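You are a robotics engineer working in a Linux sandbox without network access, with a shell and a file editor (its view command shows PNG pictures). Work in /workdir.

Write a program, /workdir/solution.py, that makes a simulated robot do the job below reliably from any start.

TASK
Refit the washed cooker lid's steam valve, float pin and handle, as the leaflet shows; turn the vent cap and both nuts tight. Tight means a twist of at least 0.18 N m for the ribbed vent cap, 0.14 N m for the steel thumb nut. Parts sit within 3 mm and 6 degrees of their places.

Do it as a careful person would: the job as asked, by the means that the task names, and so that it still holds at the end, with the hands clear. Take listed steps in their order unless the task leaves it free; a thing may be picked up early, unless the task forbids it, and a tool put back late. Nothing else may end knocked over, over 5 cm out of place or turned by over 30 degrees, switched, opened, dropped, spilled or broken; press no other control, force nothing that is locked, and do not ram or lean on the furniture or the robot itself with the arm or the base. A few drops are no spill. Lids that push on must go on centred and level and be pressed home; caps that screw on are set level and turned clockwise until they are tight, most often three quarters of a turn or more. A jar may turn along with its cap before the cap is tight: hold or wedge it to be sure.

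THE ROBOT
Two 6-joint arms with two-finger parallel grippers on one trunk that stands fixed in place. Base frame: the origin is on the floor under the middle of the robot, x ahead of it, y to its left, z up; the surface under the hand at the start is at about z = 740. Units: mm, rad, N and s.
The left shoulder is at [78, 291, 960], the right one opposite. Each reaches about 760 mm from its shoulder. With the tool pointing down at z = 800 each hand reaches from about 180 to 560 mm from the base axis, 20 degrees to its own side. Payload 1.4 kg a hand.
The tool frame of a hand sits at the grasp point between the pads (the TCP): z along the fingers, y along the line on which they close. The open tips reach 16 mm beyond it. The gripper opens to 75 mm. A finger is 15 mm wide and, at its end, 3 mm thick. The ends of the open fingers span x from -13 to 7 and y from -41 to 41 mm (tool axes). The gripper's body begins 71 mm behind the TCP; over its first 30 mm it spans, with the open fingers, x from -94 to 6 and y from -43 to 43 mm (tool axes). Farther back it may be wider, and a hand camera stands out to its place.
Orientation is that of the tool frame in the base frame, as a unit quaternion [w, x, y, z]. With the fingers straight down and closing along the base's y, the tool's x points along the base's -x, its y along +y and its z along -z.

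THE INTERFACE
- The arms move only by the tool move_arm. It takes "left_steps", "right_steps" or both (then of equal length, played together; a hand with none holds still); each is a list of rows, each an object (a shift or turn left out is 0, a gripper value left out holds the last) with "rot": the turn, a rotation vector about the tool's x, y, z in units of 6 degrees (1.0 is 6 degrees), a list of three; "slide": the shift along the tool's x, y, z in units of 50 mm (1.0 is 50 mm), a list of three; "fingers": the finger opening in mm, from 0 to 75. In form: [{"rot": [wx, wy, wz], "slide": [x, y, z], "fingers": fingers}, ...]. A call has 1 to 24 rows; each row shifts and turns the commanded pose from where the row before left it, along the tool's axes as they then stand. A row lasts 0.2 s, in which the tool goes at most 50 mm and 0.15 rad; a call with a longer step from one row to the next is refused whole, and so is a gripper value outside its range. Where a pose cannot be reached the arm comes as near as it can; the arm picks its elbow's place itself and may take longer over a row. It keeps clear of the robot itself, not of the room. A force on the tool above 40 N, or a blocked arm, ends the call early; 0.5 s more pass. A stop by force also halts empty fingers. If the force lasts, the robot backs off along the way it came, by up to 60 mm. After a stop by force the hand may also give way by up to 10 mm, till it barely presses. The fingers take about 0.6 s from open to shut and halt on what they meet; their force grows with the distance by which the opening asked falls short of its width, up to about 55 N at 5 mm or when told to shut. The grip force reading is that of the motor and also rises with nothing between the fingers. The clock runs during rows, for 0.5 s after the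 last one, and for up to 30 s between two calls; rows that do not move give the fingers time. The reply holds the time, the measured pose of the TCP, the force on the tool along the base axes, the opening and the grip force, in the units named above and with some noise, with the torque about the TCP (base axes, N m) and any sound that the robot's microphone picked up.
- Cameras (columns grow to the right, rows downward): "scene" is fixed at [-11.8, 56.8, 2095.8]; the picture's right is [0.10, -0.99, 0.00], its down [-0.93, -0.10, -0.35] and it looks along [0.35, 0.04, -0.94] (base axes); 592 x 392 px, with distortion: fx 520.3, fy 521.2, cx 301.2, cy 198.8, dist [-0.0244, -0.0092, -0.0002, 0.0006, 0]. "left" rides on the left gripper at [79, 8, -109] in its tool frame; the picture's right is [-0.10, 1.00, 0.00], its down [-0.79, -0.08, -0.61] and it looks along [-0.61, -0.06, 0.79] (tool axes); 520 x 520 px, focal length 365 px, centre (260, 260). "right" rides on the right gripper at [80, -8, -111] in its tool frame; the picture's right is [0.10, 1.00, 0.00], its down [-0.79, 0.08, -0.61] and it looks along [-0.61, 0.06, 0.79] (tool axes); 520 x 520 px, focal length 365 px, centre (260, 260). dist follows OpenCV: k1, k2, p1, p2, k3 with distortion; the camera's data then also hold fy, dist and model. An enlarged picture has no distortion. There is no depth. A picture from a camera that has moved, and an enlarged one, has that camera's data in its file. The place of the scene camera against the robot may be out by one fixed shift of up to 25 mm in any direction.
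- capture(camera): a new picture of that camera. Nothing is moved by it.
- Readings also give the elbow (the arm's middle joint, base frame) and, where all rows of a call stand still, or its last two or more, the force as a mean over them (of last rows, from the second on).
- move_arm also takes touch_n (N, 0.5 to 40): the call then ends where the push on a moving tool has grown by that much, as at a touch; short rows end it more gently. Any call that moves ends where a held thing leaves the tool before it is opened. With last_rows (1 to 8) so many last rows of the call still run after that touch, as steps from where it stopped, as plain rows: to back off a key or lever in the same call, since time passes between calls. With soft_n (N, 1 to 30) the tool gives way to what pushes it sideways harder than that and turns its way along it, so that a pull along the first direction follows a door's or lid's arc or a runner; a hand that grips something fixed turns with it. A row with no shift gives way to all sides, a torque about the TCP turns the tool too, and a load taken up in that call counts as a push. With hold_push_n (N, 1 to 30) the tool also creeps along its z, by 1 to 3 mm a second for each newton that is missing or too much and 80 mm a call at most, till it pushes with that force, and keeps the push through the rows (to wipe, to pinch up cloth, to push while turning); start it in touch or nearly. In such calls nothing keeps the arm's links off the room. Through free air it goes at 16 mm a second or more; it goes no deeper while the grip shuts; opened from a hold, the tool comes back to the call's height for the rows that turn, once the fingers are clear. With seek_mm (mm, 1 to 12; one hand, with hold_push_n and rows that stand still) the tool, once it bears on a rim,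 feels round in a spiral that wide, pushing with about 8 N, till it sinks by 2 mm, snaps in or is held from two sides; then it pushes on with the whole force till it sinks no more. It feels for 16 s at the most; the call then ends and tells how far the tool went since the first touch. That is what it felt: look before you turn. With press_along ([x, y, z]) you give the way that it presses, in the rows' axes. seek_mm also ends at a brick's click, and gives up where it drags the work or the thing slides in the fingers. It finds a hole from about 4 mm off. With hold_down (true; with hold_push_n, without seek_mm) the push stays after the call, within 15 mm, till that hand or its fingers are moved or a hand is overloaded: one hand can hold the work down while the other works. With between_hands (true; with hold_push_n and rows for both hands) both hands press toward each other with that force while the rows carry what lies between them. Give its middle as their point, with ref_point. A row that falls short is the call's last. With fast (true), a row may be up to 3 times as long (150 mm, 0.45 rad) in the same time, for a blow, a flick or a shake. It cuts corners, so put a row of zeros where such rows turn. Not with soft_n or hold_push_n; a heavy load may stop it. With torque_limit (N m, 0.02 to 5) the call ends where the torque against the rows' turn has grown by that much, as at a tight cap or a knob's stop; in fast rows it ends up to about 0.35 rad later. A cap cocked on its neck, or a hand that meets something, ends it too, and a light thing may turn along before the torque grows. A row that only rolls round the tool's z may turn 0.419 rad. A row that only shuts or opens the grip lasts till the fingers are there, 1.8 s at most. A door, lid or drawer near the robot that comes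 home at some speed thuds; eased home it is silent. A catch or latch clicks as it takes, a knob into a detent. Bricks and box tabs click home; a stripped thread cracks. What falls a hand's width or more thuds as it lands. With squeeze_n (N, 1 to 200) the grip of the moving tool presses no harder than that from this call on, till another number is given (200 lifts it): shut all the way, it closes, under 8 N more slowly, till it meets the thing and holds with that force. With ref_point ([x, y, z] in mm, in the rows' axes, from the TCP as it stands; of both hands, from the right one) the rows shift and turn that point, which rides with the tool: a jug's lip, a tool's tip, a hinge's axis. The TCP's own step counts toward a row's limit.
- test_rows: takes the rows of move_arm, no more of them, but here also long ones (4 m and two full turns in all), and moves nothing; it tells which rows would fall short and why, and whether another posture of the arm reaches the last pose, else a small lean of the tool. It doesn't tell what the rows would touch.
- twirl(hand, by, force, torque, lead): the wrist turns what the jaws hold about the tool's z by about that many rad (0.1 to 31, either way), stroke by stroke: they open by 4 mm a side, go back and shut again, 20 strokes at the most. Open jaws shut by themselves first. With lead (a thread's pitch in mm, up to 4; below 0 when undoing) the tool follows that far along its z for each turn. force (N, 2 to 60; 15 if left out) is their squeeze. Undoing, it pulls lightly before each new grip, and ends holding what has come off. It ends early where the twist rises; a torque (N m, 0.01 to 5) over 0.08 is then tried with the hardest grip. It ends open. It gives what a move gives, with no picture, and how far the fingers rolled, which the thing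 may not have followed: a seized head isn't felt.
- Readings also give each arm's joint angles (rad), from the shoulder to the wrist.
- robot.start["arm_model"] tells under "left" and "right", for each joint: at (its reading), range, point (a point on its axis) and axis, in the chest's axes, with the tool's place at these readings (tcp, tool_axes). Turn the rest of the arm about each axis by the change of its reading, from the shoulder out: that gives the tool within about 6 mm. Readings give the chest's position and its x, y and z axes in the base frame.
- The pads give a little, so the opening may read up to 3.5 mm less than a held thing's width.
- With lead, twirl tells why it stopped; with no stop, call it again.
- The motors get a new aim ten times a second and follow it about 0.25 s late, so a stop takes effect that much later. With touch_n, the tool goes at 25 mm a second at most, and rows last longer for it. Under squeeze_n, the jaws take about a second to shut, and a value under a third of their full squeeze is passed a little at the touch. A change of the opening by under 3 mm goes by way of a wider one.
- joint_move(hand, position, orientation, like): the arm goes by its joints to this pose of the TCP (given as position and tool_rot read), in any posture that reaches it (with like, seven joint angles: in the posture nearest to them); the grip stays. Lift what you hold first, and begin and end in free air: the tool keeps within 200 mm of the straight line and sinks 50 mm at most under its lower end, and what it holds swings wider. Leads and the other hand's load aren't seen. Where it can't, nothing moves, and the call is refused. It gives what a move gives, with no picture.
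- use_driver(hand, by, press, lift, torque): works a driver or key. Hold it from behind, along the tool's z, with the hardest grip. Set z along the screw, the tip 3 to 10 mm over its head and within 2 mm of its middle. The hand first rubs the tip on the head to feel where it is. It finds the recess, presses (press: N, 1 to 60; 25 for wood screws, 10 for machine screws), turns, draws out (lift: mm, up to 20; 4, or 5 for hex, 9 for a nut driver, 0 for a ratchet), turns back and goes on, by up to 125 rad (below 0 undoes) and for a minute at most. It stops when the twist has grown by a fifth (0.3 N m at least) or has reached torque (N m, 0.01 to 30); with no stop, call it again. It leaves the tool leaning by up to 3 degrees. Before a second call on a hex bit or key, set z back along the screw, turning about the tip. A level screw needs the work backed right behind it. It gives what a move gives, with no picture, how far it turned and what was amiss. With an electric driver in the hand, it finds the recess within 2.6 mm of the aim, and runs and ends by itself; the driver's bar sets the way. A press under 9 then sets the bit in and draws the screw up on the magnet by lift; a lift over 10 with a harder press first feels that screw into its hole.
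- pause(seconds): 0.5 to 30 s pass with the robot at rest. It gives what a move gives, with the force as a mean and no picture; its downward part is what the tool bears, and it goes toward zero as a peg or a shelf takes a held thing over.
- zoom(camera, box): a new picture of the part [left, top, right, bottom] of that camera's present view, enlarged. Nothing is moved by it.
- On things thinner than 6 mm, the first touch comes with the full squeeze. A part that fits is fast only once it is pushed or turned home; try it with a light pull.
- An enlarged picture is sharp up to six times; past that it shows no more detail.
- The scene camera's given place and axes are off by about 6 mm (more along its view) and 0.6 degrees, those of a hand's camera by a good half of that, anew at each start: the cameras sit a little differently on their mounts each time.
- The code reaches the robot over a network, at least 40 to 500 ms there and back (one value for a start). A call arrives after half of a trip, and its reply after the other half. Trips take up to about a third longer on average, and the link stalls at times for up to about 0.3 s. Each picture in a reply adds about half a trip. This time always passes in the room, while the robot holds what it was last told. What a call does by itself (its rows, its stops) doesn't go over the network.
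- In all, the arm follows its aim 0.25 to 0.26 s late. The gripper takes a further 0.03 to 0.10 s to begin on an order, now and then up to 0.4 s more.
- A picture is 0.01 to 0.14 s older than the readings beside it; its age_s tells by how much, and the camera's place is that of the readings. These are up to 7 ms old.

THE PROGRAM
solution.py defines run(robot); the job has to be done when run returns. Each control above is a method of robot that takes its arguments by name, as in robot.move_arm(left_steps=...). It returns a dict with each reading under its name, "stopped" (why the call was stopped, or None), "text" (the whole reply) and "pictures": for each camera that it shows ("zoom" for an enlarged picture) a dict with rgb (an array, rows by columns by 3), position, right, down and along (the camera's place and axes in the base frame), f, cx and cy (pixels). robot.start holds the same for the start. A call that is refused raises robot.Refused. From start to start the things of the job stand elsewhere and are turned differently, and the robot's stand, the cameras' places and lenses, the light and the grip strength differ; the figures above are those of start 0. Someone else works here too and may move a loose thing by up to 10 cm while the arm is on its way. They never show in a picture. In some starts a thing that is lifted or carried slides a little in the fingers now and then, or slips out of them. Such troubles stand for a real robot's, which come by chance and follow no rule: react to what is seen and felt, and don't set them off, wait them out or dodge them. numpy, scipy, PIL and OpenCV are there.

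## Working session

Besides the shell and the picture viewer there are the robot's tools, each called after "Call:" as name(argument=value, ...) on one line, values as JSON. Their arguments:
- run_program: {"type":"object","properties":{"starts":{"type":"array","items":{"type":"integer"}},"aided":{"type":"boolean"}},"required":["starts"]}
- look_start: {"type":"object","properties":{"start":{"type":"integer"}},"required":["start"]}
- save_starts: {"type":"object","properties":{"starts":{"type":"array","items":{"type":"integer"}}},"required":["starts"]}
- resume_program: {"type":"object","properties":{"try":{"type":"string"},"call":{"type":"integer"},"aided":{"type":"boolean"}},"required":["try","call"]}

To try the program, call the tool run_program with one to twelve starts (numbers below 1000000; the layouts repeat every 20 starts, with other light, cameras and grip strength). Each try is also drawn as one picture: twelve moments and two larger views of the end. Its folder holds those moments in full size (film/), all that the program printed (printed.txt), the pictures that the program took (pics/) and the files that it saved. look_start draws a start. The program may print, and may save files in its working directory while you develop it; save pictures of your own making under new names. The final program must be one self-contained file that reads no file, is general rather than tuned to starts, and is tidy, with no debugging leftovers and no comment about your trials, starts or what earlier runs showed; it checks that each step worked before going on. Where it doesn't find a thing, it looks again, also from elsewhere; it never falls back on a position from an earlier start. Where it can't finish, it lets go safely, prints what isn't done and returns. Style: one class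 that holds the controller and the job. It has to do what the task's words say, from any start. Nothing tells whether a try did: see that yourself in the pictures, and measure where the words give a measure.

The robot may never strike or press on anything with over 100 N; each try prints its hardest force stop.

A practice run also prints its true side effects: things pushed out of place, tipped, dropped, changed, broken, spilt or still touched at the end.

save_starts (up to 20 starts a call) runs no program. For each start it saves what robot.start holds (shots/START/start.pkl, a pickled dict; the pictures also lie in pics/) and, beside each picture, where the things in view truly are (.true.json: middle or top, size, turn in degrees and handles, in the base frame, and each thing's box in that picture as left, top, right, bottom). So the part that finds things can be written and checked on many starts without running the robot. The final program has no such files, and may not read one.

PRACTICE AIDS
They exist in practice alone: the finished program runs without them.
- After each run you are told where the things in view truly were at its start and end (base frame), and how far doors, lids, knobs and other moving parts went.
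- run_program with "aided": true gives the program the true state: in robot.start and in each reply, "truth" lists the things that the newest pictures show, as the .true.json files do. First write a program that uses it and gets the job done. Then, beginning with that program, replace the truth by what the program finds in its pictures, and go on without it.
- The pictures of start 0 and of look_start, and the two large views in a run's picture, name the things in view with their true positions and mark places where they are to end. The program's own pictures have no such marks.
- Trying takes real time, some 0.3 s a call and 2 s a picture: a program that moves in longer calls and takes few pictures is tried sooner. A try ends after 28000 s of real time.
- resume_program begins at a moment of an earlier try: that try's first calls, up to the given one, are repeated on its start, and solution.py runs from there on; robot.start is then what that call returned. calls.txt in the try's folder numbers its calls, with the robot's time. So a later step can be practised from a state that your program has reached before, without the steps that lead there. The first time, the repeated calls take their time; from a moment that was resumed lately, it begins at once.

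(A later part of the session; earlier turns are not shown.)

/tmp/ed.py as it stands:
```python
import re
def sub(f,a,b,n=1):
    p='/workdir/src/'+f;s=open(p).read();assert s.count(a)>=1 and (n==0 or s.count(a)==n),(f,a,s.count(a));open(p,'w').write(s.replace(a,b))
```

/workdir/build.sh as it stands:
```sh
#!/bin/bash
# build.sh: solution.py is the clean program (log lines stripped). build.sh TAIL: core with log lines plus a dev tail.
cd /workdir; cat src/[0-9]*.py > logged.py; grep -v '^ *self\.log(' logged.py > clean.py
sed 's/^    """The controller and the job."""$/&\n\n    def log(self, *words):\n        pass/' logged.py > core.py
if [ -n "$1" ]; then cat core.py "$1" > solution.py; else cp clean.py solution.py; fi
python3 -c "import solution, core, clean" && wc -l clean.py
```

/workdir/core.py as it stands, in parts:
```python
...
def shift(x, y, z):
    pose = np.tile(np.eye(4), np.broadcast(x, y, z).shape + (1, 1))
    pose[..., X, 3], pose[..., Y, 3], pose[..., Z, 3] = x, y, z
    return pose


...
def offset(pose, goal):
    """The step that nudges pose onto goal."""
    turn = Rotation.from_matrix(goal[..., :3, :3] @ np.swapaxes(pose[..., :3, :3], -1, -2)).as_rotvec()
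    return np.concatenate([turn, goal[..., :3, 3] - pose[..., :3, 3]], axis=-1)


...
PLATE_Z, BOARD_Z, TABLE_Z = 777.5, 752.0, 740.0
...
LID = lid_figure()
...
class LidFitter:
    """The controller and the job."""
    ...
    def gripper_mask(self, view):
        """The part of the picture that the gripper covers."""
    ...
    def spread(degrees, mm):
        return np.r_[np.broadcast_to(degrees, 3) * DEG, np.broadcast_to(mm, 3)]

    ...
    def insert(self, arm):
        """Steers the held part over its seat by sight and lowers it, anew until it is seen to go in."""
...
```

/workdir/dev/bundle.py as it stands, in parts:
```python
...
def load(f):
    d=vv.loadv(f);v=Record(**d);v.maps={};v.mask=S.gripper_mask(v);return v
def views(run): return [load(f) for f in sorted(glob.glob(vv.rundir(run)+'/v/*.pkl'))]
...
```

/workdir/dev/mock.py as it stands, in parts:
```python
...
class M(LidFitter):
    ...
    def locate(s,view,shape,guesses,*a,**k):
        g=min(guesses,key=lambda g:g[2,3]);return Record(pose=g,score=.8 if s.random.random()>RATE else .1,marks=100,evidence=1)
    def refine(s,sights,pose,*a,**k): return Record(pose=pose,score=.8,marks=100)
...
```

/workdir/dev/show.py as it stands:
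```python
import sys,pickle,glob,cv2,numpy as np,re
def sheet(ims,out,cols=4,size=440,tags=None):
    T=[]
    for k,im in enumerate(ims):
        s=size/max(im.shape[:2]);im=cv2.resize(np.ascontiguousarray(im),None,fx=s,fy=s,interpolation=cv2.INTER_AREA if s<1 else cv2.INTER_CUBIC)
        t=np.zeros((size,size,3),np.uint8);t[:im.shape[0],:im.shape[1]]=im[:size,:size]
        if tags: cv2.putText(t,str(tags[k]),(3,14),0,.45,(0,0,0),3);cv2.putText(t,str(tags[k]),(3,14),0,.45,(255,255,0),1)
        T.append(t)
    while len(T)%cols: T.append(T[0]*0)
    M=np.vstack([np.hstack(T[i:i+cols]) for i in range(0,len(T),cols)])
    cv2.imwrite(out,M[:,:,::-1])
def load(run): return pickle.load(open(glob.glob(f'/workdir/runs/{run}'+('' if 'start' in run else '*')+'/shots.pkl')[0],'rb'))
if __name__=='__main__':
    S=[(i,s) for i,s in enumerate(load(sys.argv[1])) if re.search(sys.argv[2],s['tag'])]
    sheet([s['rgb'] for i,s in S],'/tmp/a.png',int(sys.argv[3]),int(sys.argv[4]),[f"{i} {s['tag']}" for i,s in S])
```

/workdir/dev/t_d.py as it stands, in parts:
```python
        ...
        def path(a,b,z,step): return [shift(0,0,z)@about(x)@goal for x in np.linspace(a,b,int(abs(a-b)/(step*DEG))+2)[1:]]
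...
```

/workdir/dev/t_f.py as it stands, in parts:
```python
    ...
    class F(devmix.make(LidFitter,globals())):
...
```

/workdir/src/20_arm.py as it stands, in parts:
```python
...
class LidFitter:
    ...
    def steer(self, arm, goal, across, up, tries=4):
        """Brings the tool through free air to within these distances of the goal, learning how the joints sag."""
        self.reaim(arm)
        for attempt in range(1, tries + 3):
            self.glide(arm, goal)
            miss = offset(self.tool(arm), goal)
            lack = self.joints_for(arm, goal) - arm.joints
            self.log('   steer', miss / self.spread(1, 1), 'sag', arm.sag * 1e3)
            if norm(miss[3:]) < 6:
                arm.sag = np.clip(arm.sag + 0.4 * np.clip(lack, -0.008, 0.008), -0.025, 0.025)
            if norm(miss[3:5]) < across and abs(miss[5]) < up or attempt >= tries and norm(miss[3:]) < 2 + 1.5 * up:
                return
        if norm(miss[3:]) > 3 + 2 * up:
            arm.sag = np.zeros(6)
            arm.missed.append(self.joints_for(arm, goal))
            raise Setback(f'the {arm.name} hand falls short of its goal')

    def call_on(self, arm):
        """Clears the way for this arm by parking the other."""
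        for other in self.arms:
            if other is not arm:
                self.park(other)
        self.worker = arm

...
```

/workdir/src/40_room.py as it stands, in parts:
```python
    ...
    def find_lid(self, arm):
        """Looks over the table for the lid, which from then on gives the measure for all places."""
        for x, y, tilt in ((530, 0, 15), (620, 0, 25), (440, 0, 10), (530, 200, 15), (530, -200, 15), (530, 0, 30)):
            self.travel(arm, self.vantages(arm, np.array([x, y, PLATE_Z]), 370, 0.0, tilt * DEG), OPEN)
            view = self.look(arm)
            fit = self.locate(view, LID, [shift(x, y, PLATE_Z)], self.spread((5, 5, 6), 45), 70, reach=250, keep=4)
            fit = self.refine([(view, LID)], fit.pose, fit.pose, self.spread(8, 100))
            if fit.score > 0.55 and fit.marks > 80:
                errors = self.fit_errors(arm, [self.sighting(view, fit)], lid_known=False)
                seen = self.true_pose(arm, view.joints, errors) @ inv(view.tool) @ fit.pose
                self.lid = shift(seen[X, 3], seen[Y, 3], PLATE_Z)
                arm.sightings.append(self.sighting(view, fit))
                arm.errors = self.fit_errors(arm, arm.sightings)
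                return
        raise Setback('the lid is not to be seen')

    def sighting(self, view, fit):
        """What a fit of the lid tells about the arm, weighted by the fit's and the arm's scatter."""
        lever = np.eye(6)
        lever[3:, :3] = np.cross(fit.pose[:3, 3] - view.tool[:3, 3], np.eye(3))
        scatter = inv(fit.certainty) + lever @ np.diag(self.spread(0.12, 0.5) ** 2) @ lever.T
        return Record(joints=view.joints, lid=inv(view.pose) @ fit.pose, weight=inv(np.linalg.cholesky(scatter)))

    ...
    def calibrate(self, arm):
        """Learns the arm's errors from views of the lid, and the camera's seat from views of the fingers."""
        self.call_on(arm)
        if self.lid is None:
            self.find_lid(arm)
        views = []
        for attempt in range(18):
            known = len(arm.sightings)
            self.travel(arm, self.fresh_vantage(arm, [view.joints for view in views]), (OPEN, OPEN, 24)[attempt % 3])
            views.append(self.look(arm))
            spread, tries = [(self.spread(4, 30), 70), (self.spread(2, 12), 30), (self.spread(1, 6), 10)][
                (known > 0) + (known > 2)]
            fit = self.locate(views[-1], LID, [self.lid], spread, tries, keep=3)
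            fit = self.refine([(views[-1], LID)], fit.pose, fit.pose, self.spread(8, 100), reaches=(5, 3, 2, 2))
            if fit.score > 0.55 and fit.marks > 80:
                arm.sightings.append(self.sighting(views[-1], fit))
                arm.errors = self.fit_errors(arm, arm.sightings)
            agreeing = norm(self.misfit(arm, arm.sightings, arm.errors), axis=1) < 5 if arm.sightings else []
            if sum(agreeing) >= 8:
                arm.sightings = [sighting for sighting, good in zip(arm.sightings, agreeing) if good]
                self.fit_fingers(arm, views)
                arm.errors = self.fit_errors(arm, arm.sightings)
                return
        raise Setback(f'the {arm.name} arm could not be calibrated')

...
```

```bash
cd /workdir; head -40 runs/039_start108/log.txt | cut -c1-200; for n in 100 116; do echo == $n; grep -B22 -A3 "falls short" runs/039_start$n/log.txt | cut -c1-230; grep TEXT runs/039_start$n/log.txt | sed 's/.*left_position/left_position/; s/right_position.*right_elbow//' | cut -c1-700; done
```

```text
[0 0s]    steer travel
[3 4s]    steer travel
[7 13s]    steer travel
[11 23s]    steer travel
[15 30s]    steer travel
[19 37s]    steer travel
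[23 44s]    steer travel
[27 50s]    steer travel
[31 58s]    steer travel
[35 65s]    steer travel
[39 71s]    steer travel
[43 77s]    steer travel
[47 84s]    steer travel
[51 90s]    steer travel
[55 96s]    steer travel
[59 103s]    steer travel
[63 110s]    steer travel
[67 116s]    steer travel
[71 123s]    steer travel
[75 130s]    steer travel
[79 138s] SETBACK the right arm could not be calibrated
[79 138s]    steer travel
[83 145s]    steer travel
[87 153s]    steer travel
[91 160s]    steer travel
[95 167s]    steer travel
[100 179s]    steer travel
[103 184s]    steer travel
[107 195s]    steer travel
[111 204s]    steer travel
[115 213s]    steer travel
[119 221s]    steer travel
[123 231s]    steer travel
[127 239s]    steer travel
[132 247s]    steer travel
[137 260s]    steer travel
[142 284s]   kind vent cap 0.77 202 True [0.   0.74 1.  ] 1.0 [574.89 198.49 768.67]
[142 303s] FOUND vent cap [572.58 198.4  771.5 ] 0.0
[143 311s]   kind valve body 0.53 23 True [0.  1.4 0. ] 91.0 [566.83 186.34 769.  ]
[143 316s]   kind vent cap 0.41 60 True [0.   0.74 0.  ] 179.0 [566.01 198.06 775.44]
== 100
[437 1266s] PLAN float pin left -2.34 final 15.8 7
[437 1266s]    steer travel
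[441 1284s]   sight float pin 0.73 [-1.01  0.58 -0.58  0.82  0.69 -3.  ]
[443 1286s]    steer [-0.15 -0.02  0.16  0.52  0.62  0.03] sag [ 0.16  1.14  0.71 -0.81 -0.69 -0.36]
[444 1288s]   sight float pin 0.69 [ 0.42 -0.25  0.09  0.02 -0.71  1.07]
[446 1290s]    steer [ 0.37  0.   -0.08  0.21  0.63  0.73] sag [-0.95  0.38  1.49 -1.91 -1.13 -0.57]
[448 1293s]    steer [ 0.34 -0.04  0.43 -0.18  1.49 -3.77] sag [-1.02  0.9   0.71  0.41  0.44 -0.78]
[449 1294s]    steer [-0.32 -0.32  0.04  0.12  1.35 -4.2 ] sag [-1.76  4.1  -1.77  0.48  1.14  2.4 ]
[450 1295s]    steer [-0.25 -0.32  0.19  0.12  1.19 -3.97] sag [-2.5   5.87  1.43 -2.72  1.86  2.13]
[451 1295s]    steer [-0.15 -0.27  0.22  0.03  1.29 -3.86] sag [-3.23  8.47  4.34 -5.92  2.53  3.19]
[452 1297s]    steer [-0.15 -0.27  0.24  0.09  1.17 -3.66] sag [-3.97 11.46  6.54 -9.12  3.17  4.53]
[453 1298s]    steer [-0.14 -0.21  0.1   0.02  1.41 -3.57] sag [ -4.71  14.42   8.36 -12.32   3.78   6.01]
[454 1299s]   clamp 14.3 55.1
[456 1304s]   hold float pin 0.69 [-0.59 -0.18  0.7   0.63  0.11 -1.  ] [17.11  0.1  28.11]
[456 1304s]    steer travel
[462 1320s]   hold float pin 0.68 [ 0.01 -0.4  -0.01 -0.78 -0.07  1.18] [16.33  0.03 29.29]
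[462 1321s]   lid 0.83 0.88 [-0.28 -0.4  -0.47 -0.37 -1.71  0.16]
[464 1325s]    steer [-0.4  -0.65 -0.43  0.87 -3.23 10.67] sag [ -5.45  16.66  11.45 -15.52   4.45   6.28]
[465 1328s]    steer [-0.3  -0.52 -0.33  0.54 -2.69  9.7 ] sag [ -5.45  16.66  11.45 -15.52   4.45   6.28]
[466 1330s]    steer [-0.46 -0.9  -0.33  1.77 -3.26 11.74] sag [ -5.45  16.66  11.45 -15.52   4.45   6.28]
[467 1332s]    steer [-0.35 -0.51 -0.36  0.96 -3.16 10.69] sag [ -5.45  16.66  11.45 -15.52   4.45   6.28]
[467 1332s] TEXT "clock: 790.0\nleft_position: [593.0, -35.9, 834.2]\nleft_tool_rot: [0.421, 0.224, 0.87, -0.124]\nleft_contact_force: [6.0, -4.0, -0.2]\nleft_moment: [0.02, 0.11, -0.01]\nleft_opening: 14.3\nleft_finger_force: 55.
[467 1332s] SETBACK the left hand falls short of its goal
[468 1335s]    steer travel
[472 1344s]   hold float pin 0.65 [ 0.02  0.21 -0.03  0.65  0.03 -1.02] [16.97  0.06 28.27]
[474 1348s]    steer [-0.15 -0.18 -0.19 -0.25 -1.25  1.15] sag [0. 0. 0. 0. 0. 0.]
left_position: [593.0, -35.9, 834.2]\nleft_tool_rot: [0.421, 0.224, 0.87, -0.124]\nleft_contact_force: [6.0, -4.0, -0.2]\nleft_moment: [0.02, 0.11, -0.01]\nleft_opening: 14.3\nleft_finger_force: 55.0\nleft_joint angles: [0.564, 0.949, 0.0, 1.257, 0.028, 1.592, 0.051]\nleft_elbow: [258.0, 174.1, 1113.5]\n: [56.1, -297.4, 1224.7]\nleft joints allow a turn about the tool's z of: [2.094, -1.92]\nchest position: [0.0, 0.1, 960.1]\nchest axes: [[1.0, 0.0, 0.0], [0.0, 1.0, 0.0], [0.0, 0.0, 1.0]]"
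== 116
[713 1891s] TURN left nut 1020.0 firm 0 False twist 0.02 0.0 [0.94 0.89 3.14] [-3.3, 1.1, 0.1]
[716 1901s]   sight left nut 0.78 [-0.01  0.08  0.    0.28  0.03 -0.15]
[718 1906s]    steer [ 0.35  0.33 -0.12 -0.95  1.22 -3.38] sag [  0.83   8.6   -0.36 -10.01  -1.61   4.87]
[719 1908s]    steer [ 0.35  0.33 -0.05 -0.97  1.29 -2.87] sag [  0.66  10.35   1.16 -10.73  -1.67   3.54]
[720 1911s]    steer [-0.17  0.46 -0.07 -1.9  -0.72 -1.65] sag [  0.49  11.99   2.06 -10.39  -1.54   2.76]
[721 1913s]   clamp 20.4 54.1
[722 1930s] TURN left nut 1140.0 firm 0 False twist 0.03 0.0 [1.22 0.92 2.99] [-2.0, 0.7, 1.3]
[725 1938s]   sight left nut 0.78 [ 0.01  0.21  0.   -0.33  0.12 -0.64]
[727 1943s]    steer [-0.25 -0.33  0.07  1.27 -1.47  1.06] sag [ 0.96 12.49  2.5  -8.92 -4.33  4.03]
[728 1945s]    steer [-0.42 -0.37 -0.13  1.06 -1.65  1.42] sag [ 1.25 13.08  0.29 -9.7  -3.91  4.87]
[729 1947s]    steer [-0.57 -0.67 -0.16  2.12 -2.33  4.58] sag [  1.45  11.5    1.8  -12.9   -4.66   4.29]
[730 1950s]    steer [-0.64 -0.57  0.03  1.97 -2.46  4.38] sag [  1.66   8.3    2.19 -16.1   -4.95   3.25]
[731 1952s]    steer [-0.57 -0.41  0.04  1.77 -2.47  4.4 ] sag [  1.86   5.97   0.62 -17.68  -5.51   4.07]
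[732 1954s]   clamp 20.9 53.7
[733 1968s] TURN left nut 1260.0 firm 0 False twist 0.05 0.0 [0.89 1.04 2.35] [1.3, 0.1, 0.8]
[736 1976s]   sight left nut 0.76 [ 0.01  0.17  0.    0.08 -0.04 -0.07]
[738 1979s]    steer [ 0.68  0.9   0.17 -3.51  2.95 -6.59] sag [  2.06   4.67  -2.58 -16.46  -6.39   5.18]
[739 1982s]    steer [ 0.59  1.06 -0.38 -3.47  1.84 -5.13] sag [  2.06   4.67  -2.58 -16.46  -6.39   5.18]
[740 1985s]    steer [ 0.56  1.02 -0.27 -3.34  1.84 -5.03] sag [  2.06   4.67  -2.58 -16.46  -6.39   5.18]
[741 1987s]    steer [ 0.45  0.99 -0.32 -3.41  1.63 -4.85] sag [  2.06   4.67  -2.58 -16.46  -6.39   5.18]
[742 1989s]    steer [ 0.45  0.99 -0.32 -3.41  1.63 -4.85] sag [  2.06   4.67  -2.58 -16.46  -6.39   5.18]
[742 1989s] TEXT "clock: 1108.5\nleft_position: [525.4, -18.1, 812.7]\nleft_tool_rot: [0.343, -0.239, 0.908, 0.034]\nleft_contact_force: [1.2, 0.2, 2.7]\nleft_mean force: [1.39, -0.78, 1.74]\nleft_moment: [0.01, 0.09, -0.05]\nleft
[742 1989s] SETBACK the left hand falls short of its goal
[745 1996s]    steer travel
[750 2001s]   lid 0.84 0.87 [ 0.35  0.16 -0.74 -0.1   0.66 -0.91]
[750 2001s] INSPECT left nut 0.68 195 [-0.14  0.13  0.   -0.07  0.24  2.68] 0.1
left_position: [525.4, -18.1, 812.7]\nleft_tool_rot: [0.343, -0.239, 0.908, 0.034]\nleft_contact_force: [1.2, 0.2, 2.7]\nleft_mean force: [1.39, -0.78, 1.74]\nleft_moment: [0.01, 0.09, -0.05]\nleft_opening: 34.7\nleft_finger_force: 0.1\nleft_joint angles: [0.709, 1.023, 0.0, 1.037, 0.693, 2.171, 1.101]\nleft_elbow: [248.7, 139.5, 1097.6]\n: [54.9, -298.9, 1224.1]\nleft joints allow a turn about the tool's z of: [3.142, -0.873]\nchest position: [-0.0, 0.0, 960.0]\nchest axes: [[1.0, 0.0, 0.0], [0.0, 1.0, 0.0], [0.0, 0.0, 1.0]]"
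```

```bash
cd /workdir; cat dev/vv.py; python3 - <<'EOF'
import pickle,glob,sys,numpy as np
sys.path.insert(0,'/workdir');import core as c
np.set_printoptions(precision=2,suppress=True,linewidth=200)
for f in sorted(glob.glob('runs/039_start108/v/*.pkl'))[:38]:
    v=pickle.load(open(f,'rb'));F=[x for x in v['fits'] if x['name']=='lid']
    if F: x=F[-1];print(v['id'],v['arm'],round(x['score'],2),len(x['spots']),None if v['lid'] is None else c.offset(v['lid'],x['pose'])/c.LidFitter.spread(1,1),v['joints'],v['tool'][:3,3])
EOF
```

```text
# vv.py run ids(comma, a-b ranges, or regex on step) [cols size] [raw]
import sys,glob,pickle,cv2,numpy as np,re
sys.path.insert(0,'/workdir/dev')
from show import sheet
def rundir(run): return sorted(glob.glob(f'/workdir/runs/{run}'+('' if 'start' in run else '*')))[0]
def loadv(f):
    d=pickle.load(open(f,'rb'));d['rgb']=cv2.imdecode(d['png'],1);return d
def overlay(d,best=True):
    im=d['rgb'].copy();B={}
    for f in d['fits']:
        if f['name'] not in B or f['score']>=B[f['name']]['score']-.03: B[f['name']]=f
    for f in B.values():
        if f['name']=='other' or f['score']<.3 and len(B)>2: continue
        for p in f['spots']: cv2.circle(im,tuple(np.round(p*8).astype(int)),6,(0,255,0) if f['name']!='lid' else (0,200,255),-1,cv2.LINE_AA,3)
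    return im,' '.join(f"{k[:5]}{f['score']:.2f}" for k,f in B.items() if k!='other')
if __name__=='__main__':
    ims,tags=[],[]
    for spec in sys.argv[1].split('+'):
        run,sel=spec.split(':')
        for f in sorted(glob.glob(rundir(run)+'/v/*.pkl')):
            i=int(f[-8:-4])
            if re.fullmatch(r'[\d,\-]+',sel):
                if not any(int(r.split('-')[0])<=i<=int(r.split('-')[-1]) for r in sel.split(',')): continue
                d=loadv(f)
            else:
                d=loadv(f)
                if not re.search(sel,d['step']): continue
            im,t=overlay(d);ims.append(d['rgb'] if 'raw' in sys.argv else im);tags.append(f"{i} {d['arm'][0]} {t}")
    sheet(ims[:48],'/tmp/a.png',int(sys.argv[2]) if len(sys.argv)>2 else 4,int(sys.argv[3]) if len(sys.argv)>3 else 400,tags)
7 right 0.56 177 None [ 0.56  0.73  0.74  1.41  1.57 -0.01] [446.15 -60.64 998.9 ]
11 right 0.52 306 [ -3.28   1.72  -2.85  10.01  -1.84 -22.17] [0.23 0.76 0.8  1.1  1.39 0.03] [ 565.12 -159.41  929.55]
15 right 0.53 318 [ -0.11  -1.17  -1.21   1.02   0.22 -12.2 ] [0.37 0.79 0.73 1.16 1.67 0.5 ] [ 557.04 -113.03  931.19]
19 right 0.52 305 [ -1.24  -1.76  -1.8    7.76   1.42 -17.97] [ 0.31  0.78  0.75  1.14  1.53 -0.19] [ 563.93 -147.06  927.97]
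23 right 0.53 301 [ -1.27  -1.78  -1.53   9.77  -3.58 -25.59] [ 0.21  0.8   0.72  1.15  1.34 -0.16] [ 571.94 -168.21  929.14]
27 right 0.51 316 [  0.06  -1.52  -0.81   3.53 -10.79 -19.71] [0.25 0.71 0.92 1.02 1.44 0.18] [ 560.43 -151.44  923.5 ]
31 right 0.51 295 [ -2.86   2.27  -2.95  13.01  -6.4  -18.71] [ 0.25  0.73  0.85  1.07  1.42 -0.47] [ 572.36 -171.69  929.41]
35 right 0.53 301 [ -0.9   -1.99  -1.81   7.85   2.18 -16.11] [ 0.35  0.79  0.72  1.15  1.6  -0.16] [ 563.31 -140.39  932.45]
39 right 0.52 310 [ -1.43   0.95  -1.98   9.02   5.42 -16.24] [0.33 0.79 0.73 1.14 1.58 0.17] [ 559.65 -130.78  928.63]
43 right 0.45 299 [  0.73   3.02  -0.74  11.06  -1.45 -16.42] [ 0.23  0.77  0.79  1.11  1.35 -0.55] [ 577.21 -176.69  924.78]
47 right 0.53 309 [ -3.07   1.28  -3.01  11.43  -1.46 -18.71] [ 0.29  0.75  0.83  1.08  1.49 -0.2 ] [ 564.56 -154.53  925.13]
51 right 0.55 309 [ -2.31  -0.99  -2.97   1.87  -2.95 -10.55] [0.38 0.75 0.8  1.1  1.66 0.03] [ 556.88 -128.49  930.34]
55 right 0.53 301 [ -1.12  -1.64  -1.77   7.84   1.33 -18.09] [ 0.31  0.79  0.72  1.15  1.52 -0.12] [ 564.95 -145.73  933.33]
59 right 0.54 301 [ -1.12  -2.05  -1.83   9.     0.14 -19.34] [ 0.3   0.73  0.86  1.06  1.5  -0.34] [ 565.27 -154.9   925.24]
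63 right 0.53 316 [ -2.85  -0.41  -2.98   0.74  -5.43 -14.79] [0.3  0.74 0.84 1.08 1.52 0.25] [ 558.18 -135.79  929.77]
67 right 0.59 284 [ -2.62   0.2   -2.39  19.33   0.   -27.28] [ 0.24  0.76  0.79  1.11  1.39 -0.44] [ 573.56 -169.56  930.65]
71 right 0.87 326 [-1.14 -3.42 -1.46  6.08  7.54 -9.48] [0.4  0.68 1.22 0.64 1.72 0.13] [ 558.12 -128.95  897.01]
75 right 0.84 342 [-0.22  0.07 -0.53 -4.87 -3.24 -0.41] [0.57 0.93 0.87 0.85 2.14 1.05] [571.2  -69.84 890.71]
79 right 0.85 337 [-0.43  0.18  0.08 -0.24  5.16 -1.75] [0.25 0.6  1.55 0.25 1.4  0.07] [ 569.08 -164.72  880.31]
83 right 0.85 343 [-0.31  0.22 -0.36 -1.13  2.62 -0.05] [ 0.42  0.58  1.58  0.21  1.73 -0.17] [ 560.24 -141.68  880.14]
87 right 0.86 349 [-0.79 -0.2   0.19 -1.82  1.72 -1.73] [ 0.12  0.91  0.94  0.79  1.03 -1.04] [ 621.63 -208.32  888.01]
91 right 0.84 340 [ 0.11  0.03 -0.2  -0.57 -0.54 -0.68] [0.61 0.95 0.86 0.89 2.22 1.24] [571.2  -60.72 884.78]
95 right 0.85 343 [ 0.16 -0.13  0.04  0.38  0.25 -0.31] [0.44 0.74 1.2  0.61 1.83 0.77] [ 569.98 -106.63  893.31]
99 right 0.87 351 [ 0.04 -0.01  0.12  0.52  1.09 -0.29] [0.23 0.8  1.08 0.67 1.35 0.08] [ 590.77 -166.26  899.88]
107 left 0.81 201 [-1.8   0.37 -0.14 -7.29 25.    8.09] [ 0.57  1.03  0.52  1.32  1.54 -0.03] [487.13  20.41 915.2 ]
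111 left 0.82 214 [-0.73 -0.24 -0.48 -0.68 -3.1  -0.88] [0.73 1.05 0.57 1.26 1.94 0.68] [482.26 -53.24 892.31]
115 left 0.82 329 [ 0.03  0.06 -0.22  2.32 -0.21 -0.01] [ 0.51  0.97  0.81  0.72  1.39 -0.49] [588.87 -31.21 896.73]
119 left 0.82 345 [ 0.19 -0.08  0.35 -0.01  0.37  0.65] [0.61 0.96 0.88 0.63 1.73 0.68] [566.65 -81.6  886.96]
123 left 0.8 329 [ 0.19  0.05  0.15 -0.31  0.53  0.3 ] [0.68 0.99 0.82 0.64 1.83 0.  ] [564.32 -79.09 888.5 ]
127 left 0.81 342 [-0.09  0.05  0.   -0.33 -0.76  0.51] [ 0.58  0.99  0.8   0.67  1.6  -0.04] [576.9  -60.46 887.97]
132 left 0.82 350 [-0.05 -0.05 -0.14 -0.02 -0.16  0.5 ] [ 0.49  0.97  0.87  0.61  1.38 -0.07] [586.51 -40.9  883.47]
136 left 0.8 347 [ 0.05 -0.15  0.17 -0.01 -0.13  0.59] [0.56 0.88 1.08 0.46 1.6  0.45] [568.58 -62.75 880.6 ]
```

```bash
cd /workdir; python3 dev/vv.py '039_start108:3,7,11,15,67,71' 3 520; python3 - <<'EOF'
import pickle,glob,sys,numpy as np
np.set_printoptions(precision=2,suppress=True,linewidth=200)
for d in sorted(glob.glob('/workdir/runs/03[1-9]_start*')):
    o=[]
    for f in sorted(glob.glob(d+'/v/*.pkl'))[:40]:
        v=pickle.load(open(f,'rb'));F=[x for x in v['fits'] if x['name']=='lid']
        if v['step']!='cal': break
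        if F: o.append(f"{v['arm'][0]}{F[-1]['score']*100:.0f}")
    if o: print(d[14:],' '.join(o))
EOF
```

```text
031_start40 r80 r80 r76 r77 r79 r76 r75 r78 l82 l80 l81 l80 l84 l81 l81 l79
031_start41 r87 r83 r82 r82 r80 r81 r85 r80 l75 l78 l72 l76 l75 l74 l77 l77
031_start43 r86 r83 r78 r80 r79 r79 r84 r78 l82 l81 l79 l81 l79 l85 l79 l79
031_start44 r80 r82 r78 r79 r80 r78 r79 r79 l79 l78 l84 l78 l78 l80 l79 l83
031_start45 r85 r82 r80 r77 r78 r77 r77 r78 l80 l75 l75 l75 l81 l75 l79 l78
031_start48 r48 r82 r81 r78 r79 r80 r80 r81 r77 l71 l73 l73 l74 l73 l70 l73 l74
031_start49 r83 r82 r79 r78 r77 r77 r79 r83 l84 l85 l80 l81 l81 l86 l80 l87
031_start51 r81 r78 r72 r72 r73 r76 r82 r80 l82 l79 l82 l79 l83 l78 l79 l78
031_start52 r84 r82 r78 r78 r79 r78 r79 r86 l83 l79 l80 l79 l84 l79 l79 l82
031_start54 r85 r81 r77 r79 r78 r81 r79 r77 l82 l83 l76 l77 l75 l76 l85 l80
031_start56 r84 r82 r78 r79 r80 r78 r85 r77 l74 l76 l72 l76 l71 l72 l75 l73
031_start59 r84 r83 r79 r80 r79 r84 r77 r77 l81 l81 l77 l80 l79 l79 l81 l82
032_start10 r87 r87 r83 r83 r81 r82 r81 r87 l88 l85 l84 l87 l82 l88 l84 l88
032_start21 r87 r84 r77 r76 r80 r81 r81 r77 l83 l82 l83 l81 l81 l85 l76 l77
032_start22 r27 r25 r86 r89 r84 r85 r83 r90 r88 r90 l89 l86 l87 l83 l85 l83 l85 l84
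032_start26 r87 r87 r83 r83 r80 r81 r78 r88 l88 l87 l84 l87 l87 l83 l89 l84
034_start0 r90 r88 r87 r86 r86 r85 r85 r86 l88 l86 l88 l88 l86 l85 l89 l85
034_start11 r89 r87 r82 r84 r83 r84 r87 r90 l85 l84 l84 l82 l86 l83 l81 l81
034_start13 r87 r85 r78 r79 r79 r80 r80 r87 l86 l84 l85 l82 l86 l84 l82 l80
034_start14 r90 r88 r86 r85 r84 r85 r85 r83 l87 l86 l80 l82 l79 l85 l86 l84
034_start16 r89 r88 r84 r85 r85 r83 r86 r82 l83 l84 l80 l82 l79 l78 l83 l84
034_start19 r86 r86 r80 r82 r84 r84 r79 r82 l87 l85 l85 l87 l87 l84 l83 l83
034_start3 r90 r88 r84 r83 r84 r84 r84 r85 l86 l85 l82 l83 l81 l84 l82 l81
034_start4 r88 r90 r85 r88 r88 r85 r86 r87 l85 l85 l84 l87 l83 l84 l87 l85
034_start5 r90 r88 r85 r86 r87 r85 r86 r86 l90 l86 l88 l87 l90 l87 l88 l87
034_start7 r89 r88 r85 r85 r86 r86 r87 r84 l89 l86 l89 l88 l86 l89 l85 l89
034_start8 r42 r86 r85 r83 r84 r82 r81 r83 r85 l85 l84 l83 l83 l83 l84 l83 l85
034_start9 r87 r87 r82 r83 r80 r81 r81 r87 l87 l87 l86 l83 l83 l88 l85 l88
035_start60 r85 r85 r79 r81 r82 r80 r78 r83 l86 l84 l85 l85 l83 l83 l83 l87
035_start64 r89 r89 r85 r87 r86 r87 r85 r88 l86 l86 l83 l87 l85 l86 l89 l87
035_start67 r88 r88 r85 r85 r85 r85 r84 r82 l89 l88 l85 l88 l86 l84 l87 l87
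035_start68 r43 r87 r88 r85 r86 r86 r86 r86 r85 l83 l81 l83 l83 l82 l83 l83 l84
035_start69 r89 r88 r84 r84 r82 r83 r83 r88 l85 l85 l82 l81 l81 l85 l82 l87
035_start71 r88 r86 r79 r82 r83 r82 r80 r81 l89 l86 l87 l84 l88 l84 l83 l83
035_start72 r85 r83 r80 r76 r78 r79 r79 r76 l89 l86 l86 l85 l89 l86 l85 l86
035_start73 r89 r87 r81 r82 r82 r82 r83 r81 l83 l83 l79 l82 l78 l82 l85 l82
035_start74 r89 r87 r84 r84 r83 r85 r84 r82 l88 l88 l83 l84 l81 l86 l84 l87
035_start75 r88 r87 r79 r83 r83 r83 r84 r82 l87 l88 l84 l85 l85 l85 l87 l87
035_start77 r83 r83 r78 r81 r81 r79 r81 r79 l84 l87 l82 l83 l83 l81 l85 l85
035_start78 r86 r85 r81 r83 r80 r81 r80 r79 l83 l85 l82 l84 l82 l82 l85 l84
036_start81 r89 r86 r80 r80 r82 r84 r84 r83 l64 l83 l79 l80 l74 l78 l80 l83 l83
036_start82 r22 r15 r85 r86 r81 r83 r81 r88 r86 r87 l83 l84 l84 l81 l82 l78 l82 l80
036_start83 r87 r85 r81 r77 r80 r80 r79 r78 l87 l86 l83 l85 l85 l86 l86 l82
036_start84 r87 r88 r84 r85 r84 r87 r84 r87 l80 l82 l81 l82 l78 l81 l83 l82
036_start85 r88 r87 r84 r81 r81 r81 r82 r82 l89 l86 l87 l86 l88 l86 l89 l84
036_start86 r86 r86 r82 r83 r79 r81 r81 r79 l85 l84 l82 l85 l84 l82 l85 l82
036_start88 r32 r84 r84 r80 r80 r81 r82 r83 r85 l85 l83 l84 l84 l83 l84 l85 l85
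036_start89 r88 r88 r84 r84 r84 r82 r80 r85 l87 l87 l84 l84 l84 l87 l84 l88
036_start91 r89 r86 r79 r81 r82 r82 r83 r81 l87 l84 l86 l83 l87 l85 l83 l83
036_start93 r91 r88 r82 r85 r86 r85 r85 r85 l87 l87 l83 l84 l84 l84 l86 l85
036_start97 r87 r85 r80 r81 r82 r84 r81 r79 l82 l84 l79 l80 l78 l78 l83 l82
036_start98 r85 r85 r80 r81 r81 r80 r76 r83 l64 l83 l85 l86 l86 l83 l82 l86 l83
039_start100 r90 r90 r85 r87 r88 r85 r86 r88 l87 l85 l86 l86 l83 l85 l84 l89
039_start103 r89 r87 r84 r82 r83 r84 r85 r82 l88 l87 l84 l86 l83 l83 l86 l86
039_start107 r86 r85 r81 r81 r84 r84 r82 r82 l86 l86 l82 l82 l81 l85 l83 l85
039_start108 r56 r52 r53 r52 r53 r51 r51 r53 r52 r45 r53 r55 r53 r54 r53 r59 r87 r84 r85 r85 r86 r84 r85 r87 l81 l82 l82 l82 l80 l81 l82 l80
039_start110 r90 r89 r86 r85 r85 r84 r83 r89 l87 l85 l83 l87 l81 l88 l83 l88
039_start111 r87 r85 r79 r80 r81 r80 r81 r79 l87 l85 l86 l83 l86 l83 l83 l81
039_start112 r89 r87 r85 r81 r83 r82 r83 r82 l89 l86 l87 l86 l89 l87 l85 l90
039_start114 r89 r86 r82 r83 r84 r84 r83 r81 l87 l87 l82 l83 l81 l85 l83 l85
039_start115 r89 r88 r85 r86 r86 r85 r85 r83 l88 l88 l85 l84 l86 l85 l88 l86
039_start116 r89 r88 r86 r85 r85 r85 r86 r86 l85 l85 l85 l83 l83 l85 l83 l88
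039_start119 r87 r88 r82 r84 r84 r87 r81 r83 l89 l88 l85 l88 l87 l89 l87 l86
039_start131 r88 r86 r81 r82 r82 r83 r82 r84 l90 l87 l89 l86 l89 l86 l86 l84
```

View /tmp/a.png

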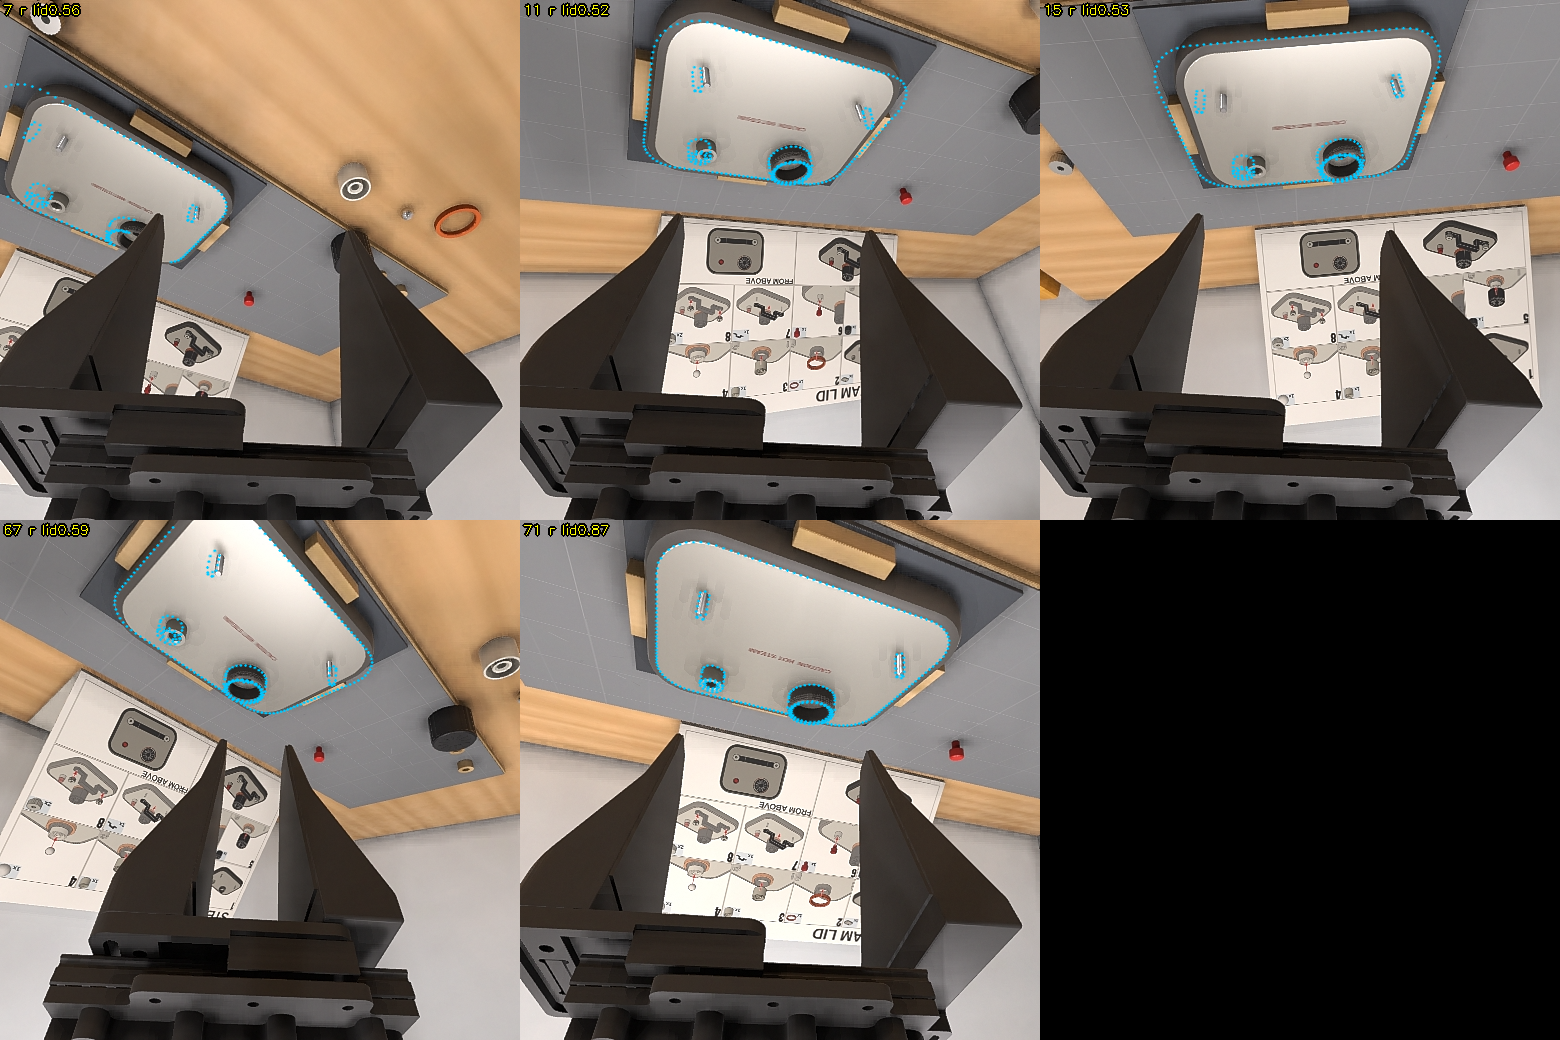

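```bash
cd /tmp; cat > /tmp/e3.py <<'EOF'
from ed import sub
sub('40_room.py',"""            fit = self.locate(view, LID, [shift(x, y, PLATE_Z)], self.spread((5, 5, 6), 45), 70, reach=250, keep=4)
            fit = self.refine([(view, LID)], fit.pose, fit.pose, self.spread(8, 100))
            if fit.score > 0.55 and fit.marks > 80:
""","""            fit = self.locate_lid(view, shift(x, y, PLATE_Z), self.spread((5, 5, 6), 45), 70, 250)
            if fit:
""")
sub('40_room.py',"""    def sighting(self, view, fit):""","""    def locate_lid(self, view, guess, spread, tries, reach=None):
        \"\"\"A good fit of the lid, or None. A middling one is tried again, as the rim can pass for the plate's edge.\"\"\"
        fit = self.locate(view, LID, [guess], spread, tries, reach=reach, keep=4)
        for _ in range(2):
            if fit.score < 0.72:
                again = self.locate(view, LID, [fit.pose], self.spread(3, 30), 60, reach=35, keep=4)
                fit = max(fit, again, key=lambda fit: fit.evidence)
        fit = self.refine([(view, LID)], fit.pose, fit.pose, self.spread(8, 100), reaches=(5, 3, 2, 2))
        return fit if fit.score > 0.6 and fit.marks > 80 else None

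    def sighting(self, view, fit):""")
sub('40_room.py',"""            fit = self.locate(views[-1], LID, [self.lid], spread, tries, keep=3)
            fit = self.refine([(views[-1], LID)], fit.pose, fit.pose, self.spread(8, 100), reaches=(5, 3, 2, 2))
            if fit.score > 0.55 and fit.marks > 80:
""","""            fit = self.locate_lid(views[-1], self.lid, spread, tries)
            if fit:
""")
sub('40_room.py',"""            spread, tries = [(self.spread(4, 30), 70), (self.spread(2, 12), 30), (self.spread(1, 6), 10)][
                (known > 0) + (known > 2)]
            fit = self.locate_lid(views[-1], self.lid, spread, tries)
""","""            degrees, mm, tries = (1, 6, 10) if known > 2 else (2, 12, 30) if known else (4, 30, 70)
            fit = self.locate_lid(views[-1], self.lid, self.spread(degrees, mm), tries)
""")
sub('40_room.py',"""        self.call_on(arm)
        if self.lid is None:
            self.find_lid(arm)
""","""        arm.sightings, arm.errors = [], np.zeros(18)
        self.call_on(arm)
        if not any(other.calibrated for other in self.arms):
            self.find_lid(arm)
""")
sub('20_arm.py',"""                arm.sag = np.clip(arm.sag + 0.4 * np.clip(lack, -0.008, 0.008), -0.025, 0.025)
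""","""                arm.sag = np.clip(arm.sag + 0.4 * np.clip(lack, -0.008, 0.008), -0.025, 0.025)
            else:
                arm.sag = arm.sag / 2
""")
EOF
python3 e3.py; cd /workdir; ./build.sh; cat > dev/rl.py <<'EOF'
# rl.py: replay the lid fits of calibration views that scored badly
import pickle,glob,sys,time,numpy as np,cv2
sys.path.insert(0,'/workdir');from core import *
np.set_printoptions(precision=1,suppress=True,linewidth=200)
s=LidFitter(Record(start=pickle.load(open('/workdir/shots/0/start.pkl','rb'))))
for d in sorted(glob.glob('/workdir/runs/03[1-9]_start*'))[::-1]:
    for f in sorted(glob.glob(d+'/v/*.pkl'))[:40]:
        v=pickle.load(open(f,'rb'));F=[x for x in v['fits'] if x['name']=='lid']
        if v['step']!='cal': break
        if not F or F[-1]['score']>.68: continue
        view=Record(**v,rgb=cv2.imdecode(v['png'],1),maps={});view.mask=s.gripper_mask(view);t=time.process_time()
        if v['lid'] is None: fit=s.locate_lid(view,shift(*v['fits'][0]['pose'][:2,3],PLATE_Z) if 0 else shift(*((530,0),(620,0),(440,0))[v['id']//4],PLATE_Z),s.spread((5,5,6),45),70,250)
        else: fit=s.locate_lid(view,v['lid'],s.spread(2,12),30)
        print(d[14:],v['id'],round(F[-1]['score'],2),'->',fit and (round(fit.score,2),round(fit.marks)),round(time.process_time()-t,1),flush=True)
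EOF
OMP_NUM_THREADS=1 python3 dev/rl.py
```

```text
1555 clean.py
039_start108 7 0.56 -> (np.float64(0.88), 126) 1.2
039_start108 11 0.52 -> (np.float64(0.88), 174) 2.4
039_start108 15 0.53 -> (np.float64(0.87), 178) 1.9
039_start108 19 0.52 -> (np.float64(0.89), 177) 1.6
039_start108 23 0.53 -> (np.float64(0.88), 176) 1.7
039_start108 27 0.51 -> (np.float64(0.87), 175) 1.6
039_start108 31 0.51 -> (np.float64(0.88), 169) 1.9
039_start108 35 0.53 -> (np.float64(0.88), 177) 2.5
039_start108 39 0.52 -> (np.float64(0.88), 177) 1.9
039_start108 43 0.45 -> (np.float64(0.79), 171) 2.5
039_start108 47 0.53 -> (np.float64(0.88), 176) 2.2
039_start108 51 0.55 -> (np.float64(0.88), 177) 1.9
039_start108 55 0.53 -> (np.float64(0.88), 176) 1.9
039_start108 59 0.54 -> (np.float64(0.89), 177) 2.5
039_start108 63 0.53 -> (np.float64(0.88), 175) 2.4
039_start108 67 0.59 -> (np.float64(0.88), 168) 2.1
036_start98 43 0.64 -> (np.float64(0.86), 186) 0.6
036_start88 7 0.32 -> (np.float64(0.85), 128) 0.9
036_start82 8 0.22 -> (np.float64(0.84), 140) 0.9Traceback (most recent call last):
  File "/workdir/dev/rl.py", line 12, in <module>
    if v['lid'] is None: fit=s.locate_lid(view,shift(*v['fits'][0]['pose'][:2,3],PLATE_Z) if 0 else shift(*((530,0),(620,0),(440,0))[v['id']//4],PLATE_Z),s.spread((5,5,6),45),70,250)
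                                                                                                           ~~~~~~~~~~~~~~~~~~~~~~~~~^^^^^^^^^^^^
IndexError: tuple index out of range
```

```bash
cd /workdir; for n in 103 108; do echo == $n; grep -B16 -A12 "sits badly" runs/039_start$n/log.txt | cut -c1-200;done; echo == 116;  grep -B14 -A14 "SETBACK the right hand was stopped" runs/039_start116/log.txt | cut -c1-260
```

```text
== 103
[410 1218s] INSPECT float pin 0.73 105 [-0.66  1.54  0.   -0.2   0.39  0.36] 0.7
[411 1219s] STATE 411 handle
[411 1219s] cpu 116
[411 1219s] PLAN handle right -0.28 final 18.0 7
[411 1219s]    steer travel
[415 1224s]   sight handle 0.72 [ 0.52  0.09  1.26  9.38 -2.97 -3.75]
[415 1225s] PLAN handle right -0.27 final 18.0 7
[415 1225s]    steer travel
[419 1230s]   sight handle 0.78 [ 0.23 -1.18  0.22  2.18 -0.3  -2.04]
[421 1232s]    steer [-0.26 -0.2  -0.12  0.64  0.22  0.26] sag [-1.87 -0.26 -0.9  -0.16 -1.4  -1.39]
[422 1234s]   sight handle 0.7 [ 0.28 -0.87  0.21 -0.06  0.42 -0.6 ]
[424 1236s]    steer [ 0.14  0.22  0.26 -0.51  1.46 -0.49] sag [-0.85  0.24 -2.06  0.48  1.32 -0.18]
[425 1237s]    steer [-0.05 -0.24 -0.15 -0.29 -0.26  0.45] sag [ 0.06  1.52 -3.3   1.19 -0.48 -0.63]
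[427 1238s]    steer [ 0.14 -0.    0.13 -0.26  0.54 -0.59] sag [ 0.57 -0.1  -1.42 -0.08  1.05  0.63]
[428 1240s]   clamp 16.8 59.9
[430 1244s]   hold handle 0.73 [ 0.2  -6.2   0.4   1.29  0.15 -2.9 ] [11.63  0.24 29.95]
[430 1244s] SETBACK the handle sits badly in the fingers
[431 1248s]    steer travel
[435 1257s]   hold handle 0.8 [ 0.04  0.35 -0.02  0.23  0.   -0.29] [11.85  0.24 29.67]
[437 1261s]    steer [-0.04  0.01 -0.23  0.86 -1.09 -0.08] sag [ 0.83  0.22 -0.6  -1.82  0.08  0.24]
[441 1267s]    steer travel
[446 1276s]   kind handle 0.79 117 True [0.   0.88 1.  ] 1.0 [ 340.14 -300.07  760.33]
[446 1276s] FOUND handle [ 340.2  -300.43  759.9 ] 0.0
[446 1276s] searched
[447 1279s] STATE 447 handle
[447 1279s] cpu 121
[447 1279s] PLAN handle right -0.28 final 18.0 7
[447 1279s]    steer travel
[451 1285s]   sight handle 0.87 [-0.41  1.57  0.13  2.28  0.81 -0.16]
== 108
[561 1408s] INSPECT vent cap 0.88 175 [-0.28 -0.06 -0.    0.04 -0.15  0.05] 1.0
[562 1410s] STATE 562 float pin
[562 1410s] cpu 138
[562 1418s] PLAN float pin left -3.32 relay 15.8 7
[562 1418s]    steer travel
[565 1425s]    steer travel
[570 1433s]   sight float pin 0.79 [ 0.55  0.61 -0.    2.48 -0.06 -3.63]
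[572 1436s]    steer [ 0.13  0.14 -0.12 -0.78 -1.44 -1.64] sag [ 1.84  3.01 -3.69  3.58 -0.58 -0.14]
[573 1438s]   sight float pin 0.72 [ 0.17 -0.15 -0.   -1.02  1.24 -0.23]
[575 1440s]    steer [ 0.04 -0.11  0.03  0.15 -0.23  1.1 ] sag [ 2.91  3.88 -3.6   3.77 -0.01 -0.61]
[577 1442s]    steer [ 0.04  0.31 -0.02 -1.79  0.27 -3.07] sag [ 3.18  2.79 -2.67  3.24  0.66 -0.65]
[578 1443s]    steer [-0.03 -0.2  -0.02  2.16 -0.38  5.65] sag [ 3.18  1.46  0.53  0.49  0.48 -0.66]
[579 1444s]    steer [-0.03 -0.2   0.02  0.99 -0.08  1.87] sag [ 3.18  1.46  0.53  0.49  0.48 -0.66]
[580 1445s]    steer [-0.03 -0.2   0.04  0.09  0.12 -0.41] sag [ 3.15  1.65 -1.93  1.35  0.64 -0.63]
[581 1446s]   clamp 14.9 53.9
[583 1450s]   hold float pin 0.59 [ 0.14  4.18 -0.2  -1.66 -0.24  1.05] [12.31 -0.22 24.21]
[583 1450s] SETBACK the float pin sits badly in the fingers
[584 1453s]    steer travel
[589 1467s]   hold float pin 0.67 [-0.36 -5.16  0.56  0.64  0.1  -1.39] [12.95 -0.12 22.82]
[589 1467s]    steer travel
[595 1485s]    steer [-0.08  0.04 -0.    0.82  0.69 -0.73] sag [ 3.13  0.51  1.27 -1.85  0.89 -0.54]
[599 1492s]    steer travel
[604 1501s]   kind float pin 0.82 67 True [0.88 0.76 1.  ] 1.0 [365.67  -2.55 748.58]
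[604 1503s] FOUND float pin [362.79  -2.54 751.5 ] 0.0
[604 1503s] searched
[605 1507s] STATE 605 float pin
[605 1507s] cpu 148
[605 1508s] PLAN float pin right -1.56 final 15.8 7
[605 1508s]    steer travel
== 116
[914 2528s]    steer [ 0.02  0.18  0.22 -0.34  0.38 -0.75] sag [ 0.38  1.77  3.05 -1.96  2.71  0.17]
[915 2530s]   clamp 19.3 54.4
[917 2535s]   hold right nut 0.69 [ 0.24 -3.14 -0.2  -1.69  0.05  1.34] [13.65  0.11 28.37]
[917 2535s]    steer travel
[922 2545s]   hold right nut 0.8 [ 0.06  0.12 -0.05  0.01 -0.02  0.02] [13.66  0.09 28.39]
[922 2545s]   lid 0.76 0.77 [-0.06  0.12 -0.84 -1.05 -0.42  1.23]
[924 2548s]    steer [ 0.12 -0.58  0.08  2.4   1.39  2.41] sag [ 0.38  2.86  1.55 -0.38  1.38 -0.69]
[925 2550s]    steer [ 0.17  0.01  0.1  -0.08  0.19  0.05] sag [ 1.01  2.4  -0.13 -2.38  1.85 -0.9 ]
[927 2553s]    steer [ 0.07 -0.12 -0.02  1.11  0.12  1.61] sag [ 0.66  2.16  0.3  -2.92  0.32 -1.09]
[928 2554s]    steer [ 0.15 -0.25 -0.01  0.29 -0.05 -0.11] sag [ 0.36  1.78 -1.66 -1.5   0.11 -1.08]
[930 2557s]   hold right nut 0.77 [ 0.   -0.1  -0.   -0.01 -0.01 -0.02] [13.65  0.08 28.37]
[930 2557s]   lid 0.78 0.82 [-0.09 -0.05 -0.99 -0.49  0.06  0.03]
[930 2557s]   miss [-0.1   0.33  0.16 -0.8  -0.62 18.09]
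[931 2561s]   CALL move_arm stopped: stopped in row 6 (right hand): the held thing left the tool; the commanded pose is now the measured one [0.335, 0.541, 0.0, 1.887, 0.003, 1.653, 0.037] [522.0, -152.2, 830.1] [1.4, -0.2, -0.3] | ["right joints allow a turn 
[931 2561s] SETBACK the right hand was stopped: stopped in row 6 (right hand): the held thing left the tool; the commanded pose is now the measured one
[934 2564s]    steer travel
[939 2570s]   lid 0.87 0.84 [-0.13 -0.13 -0.93  0.36  0.55 -0.8 ]
[939 2571s] INSPECT right nut 0.58 188 [-0.27 -0.27  0.   -0.27 -0.08  6.45] -2.0
[940 2573s] STATE 940 right nut
[940 2573s] cpu 214
[940 2574s] STROKE right 217.5 tilt 15 [ 3.72  0.   21.14]
[940 2574s]    steer travel
[946 2581s]    steer [ 0.12  0.3  -0.04  0.4  -1.39 -0.6 ] sag [ 0.07  1.27  0.4  -4.7  -0.34 -0.96]
[947 2583s]   sight right nut 0.53 [-0.09 -0.28  0.   -2.5   1.52  0.73]
[949 2586s]    steer [ 0.09  0.07 -0.16 -0.33  1.52  0.67] sag [-1.68  3.23 -2.22 -2.31 -2.17 -2.  ]
[950 2587s]    steer [ 0.1  -0.05  0.03 -1.15  0.74 -1.35] sag [-0.64  3.41 -3.68 -0.73 -2.3   0.25]
[952 2589s]    steer [-0.05  0.16  0.02 -0.9   0.24  0.89] sag [ 0.07  2.15 -0.48 -3.93 -2.69  0.86]
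[953 2591s]   clamp 20.2 54.1
[954 2602s] TURN right nut 105.0 firm 0 False twist 0.03 0.06 [-2.76  1.42  7.19] [-3.2, -1.0, 0.2]
```

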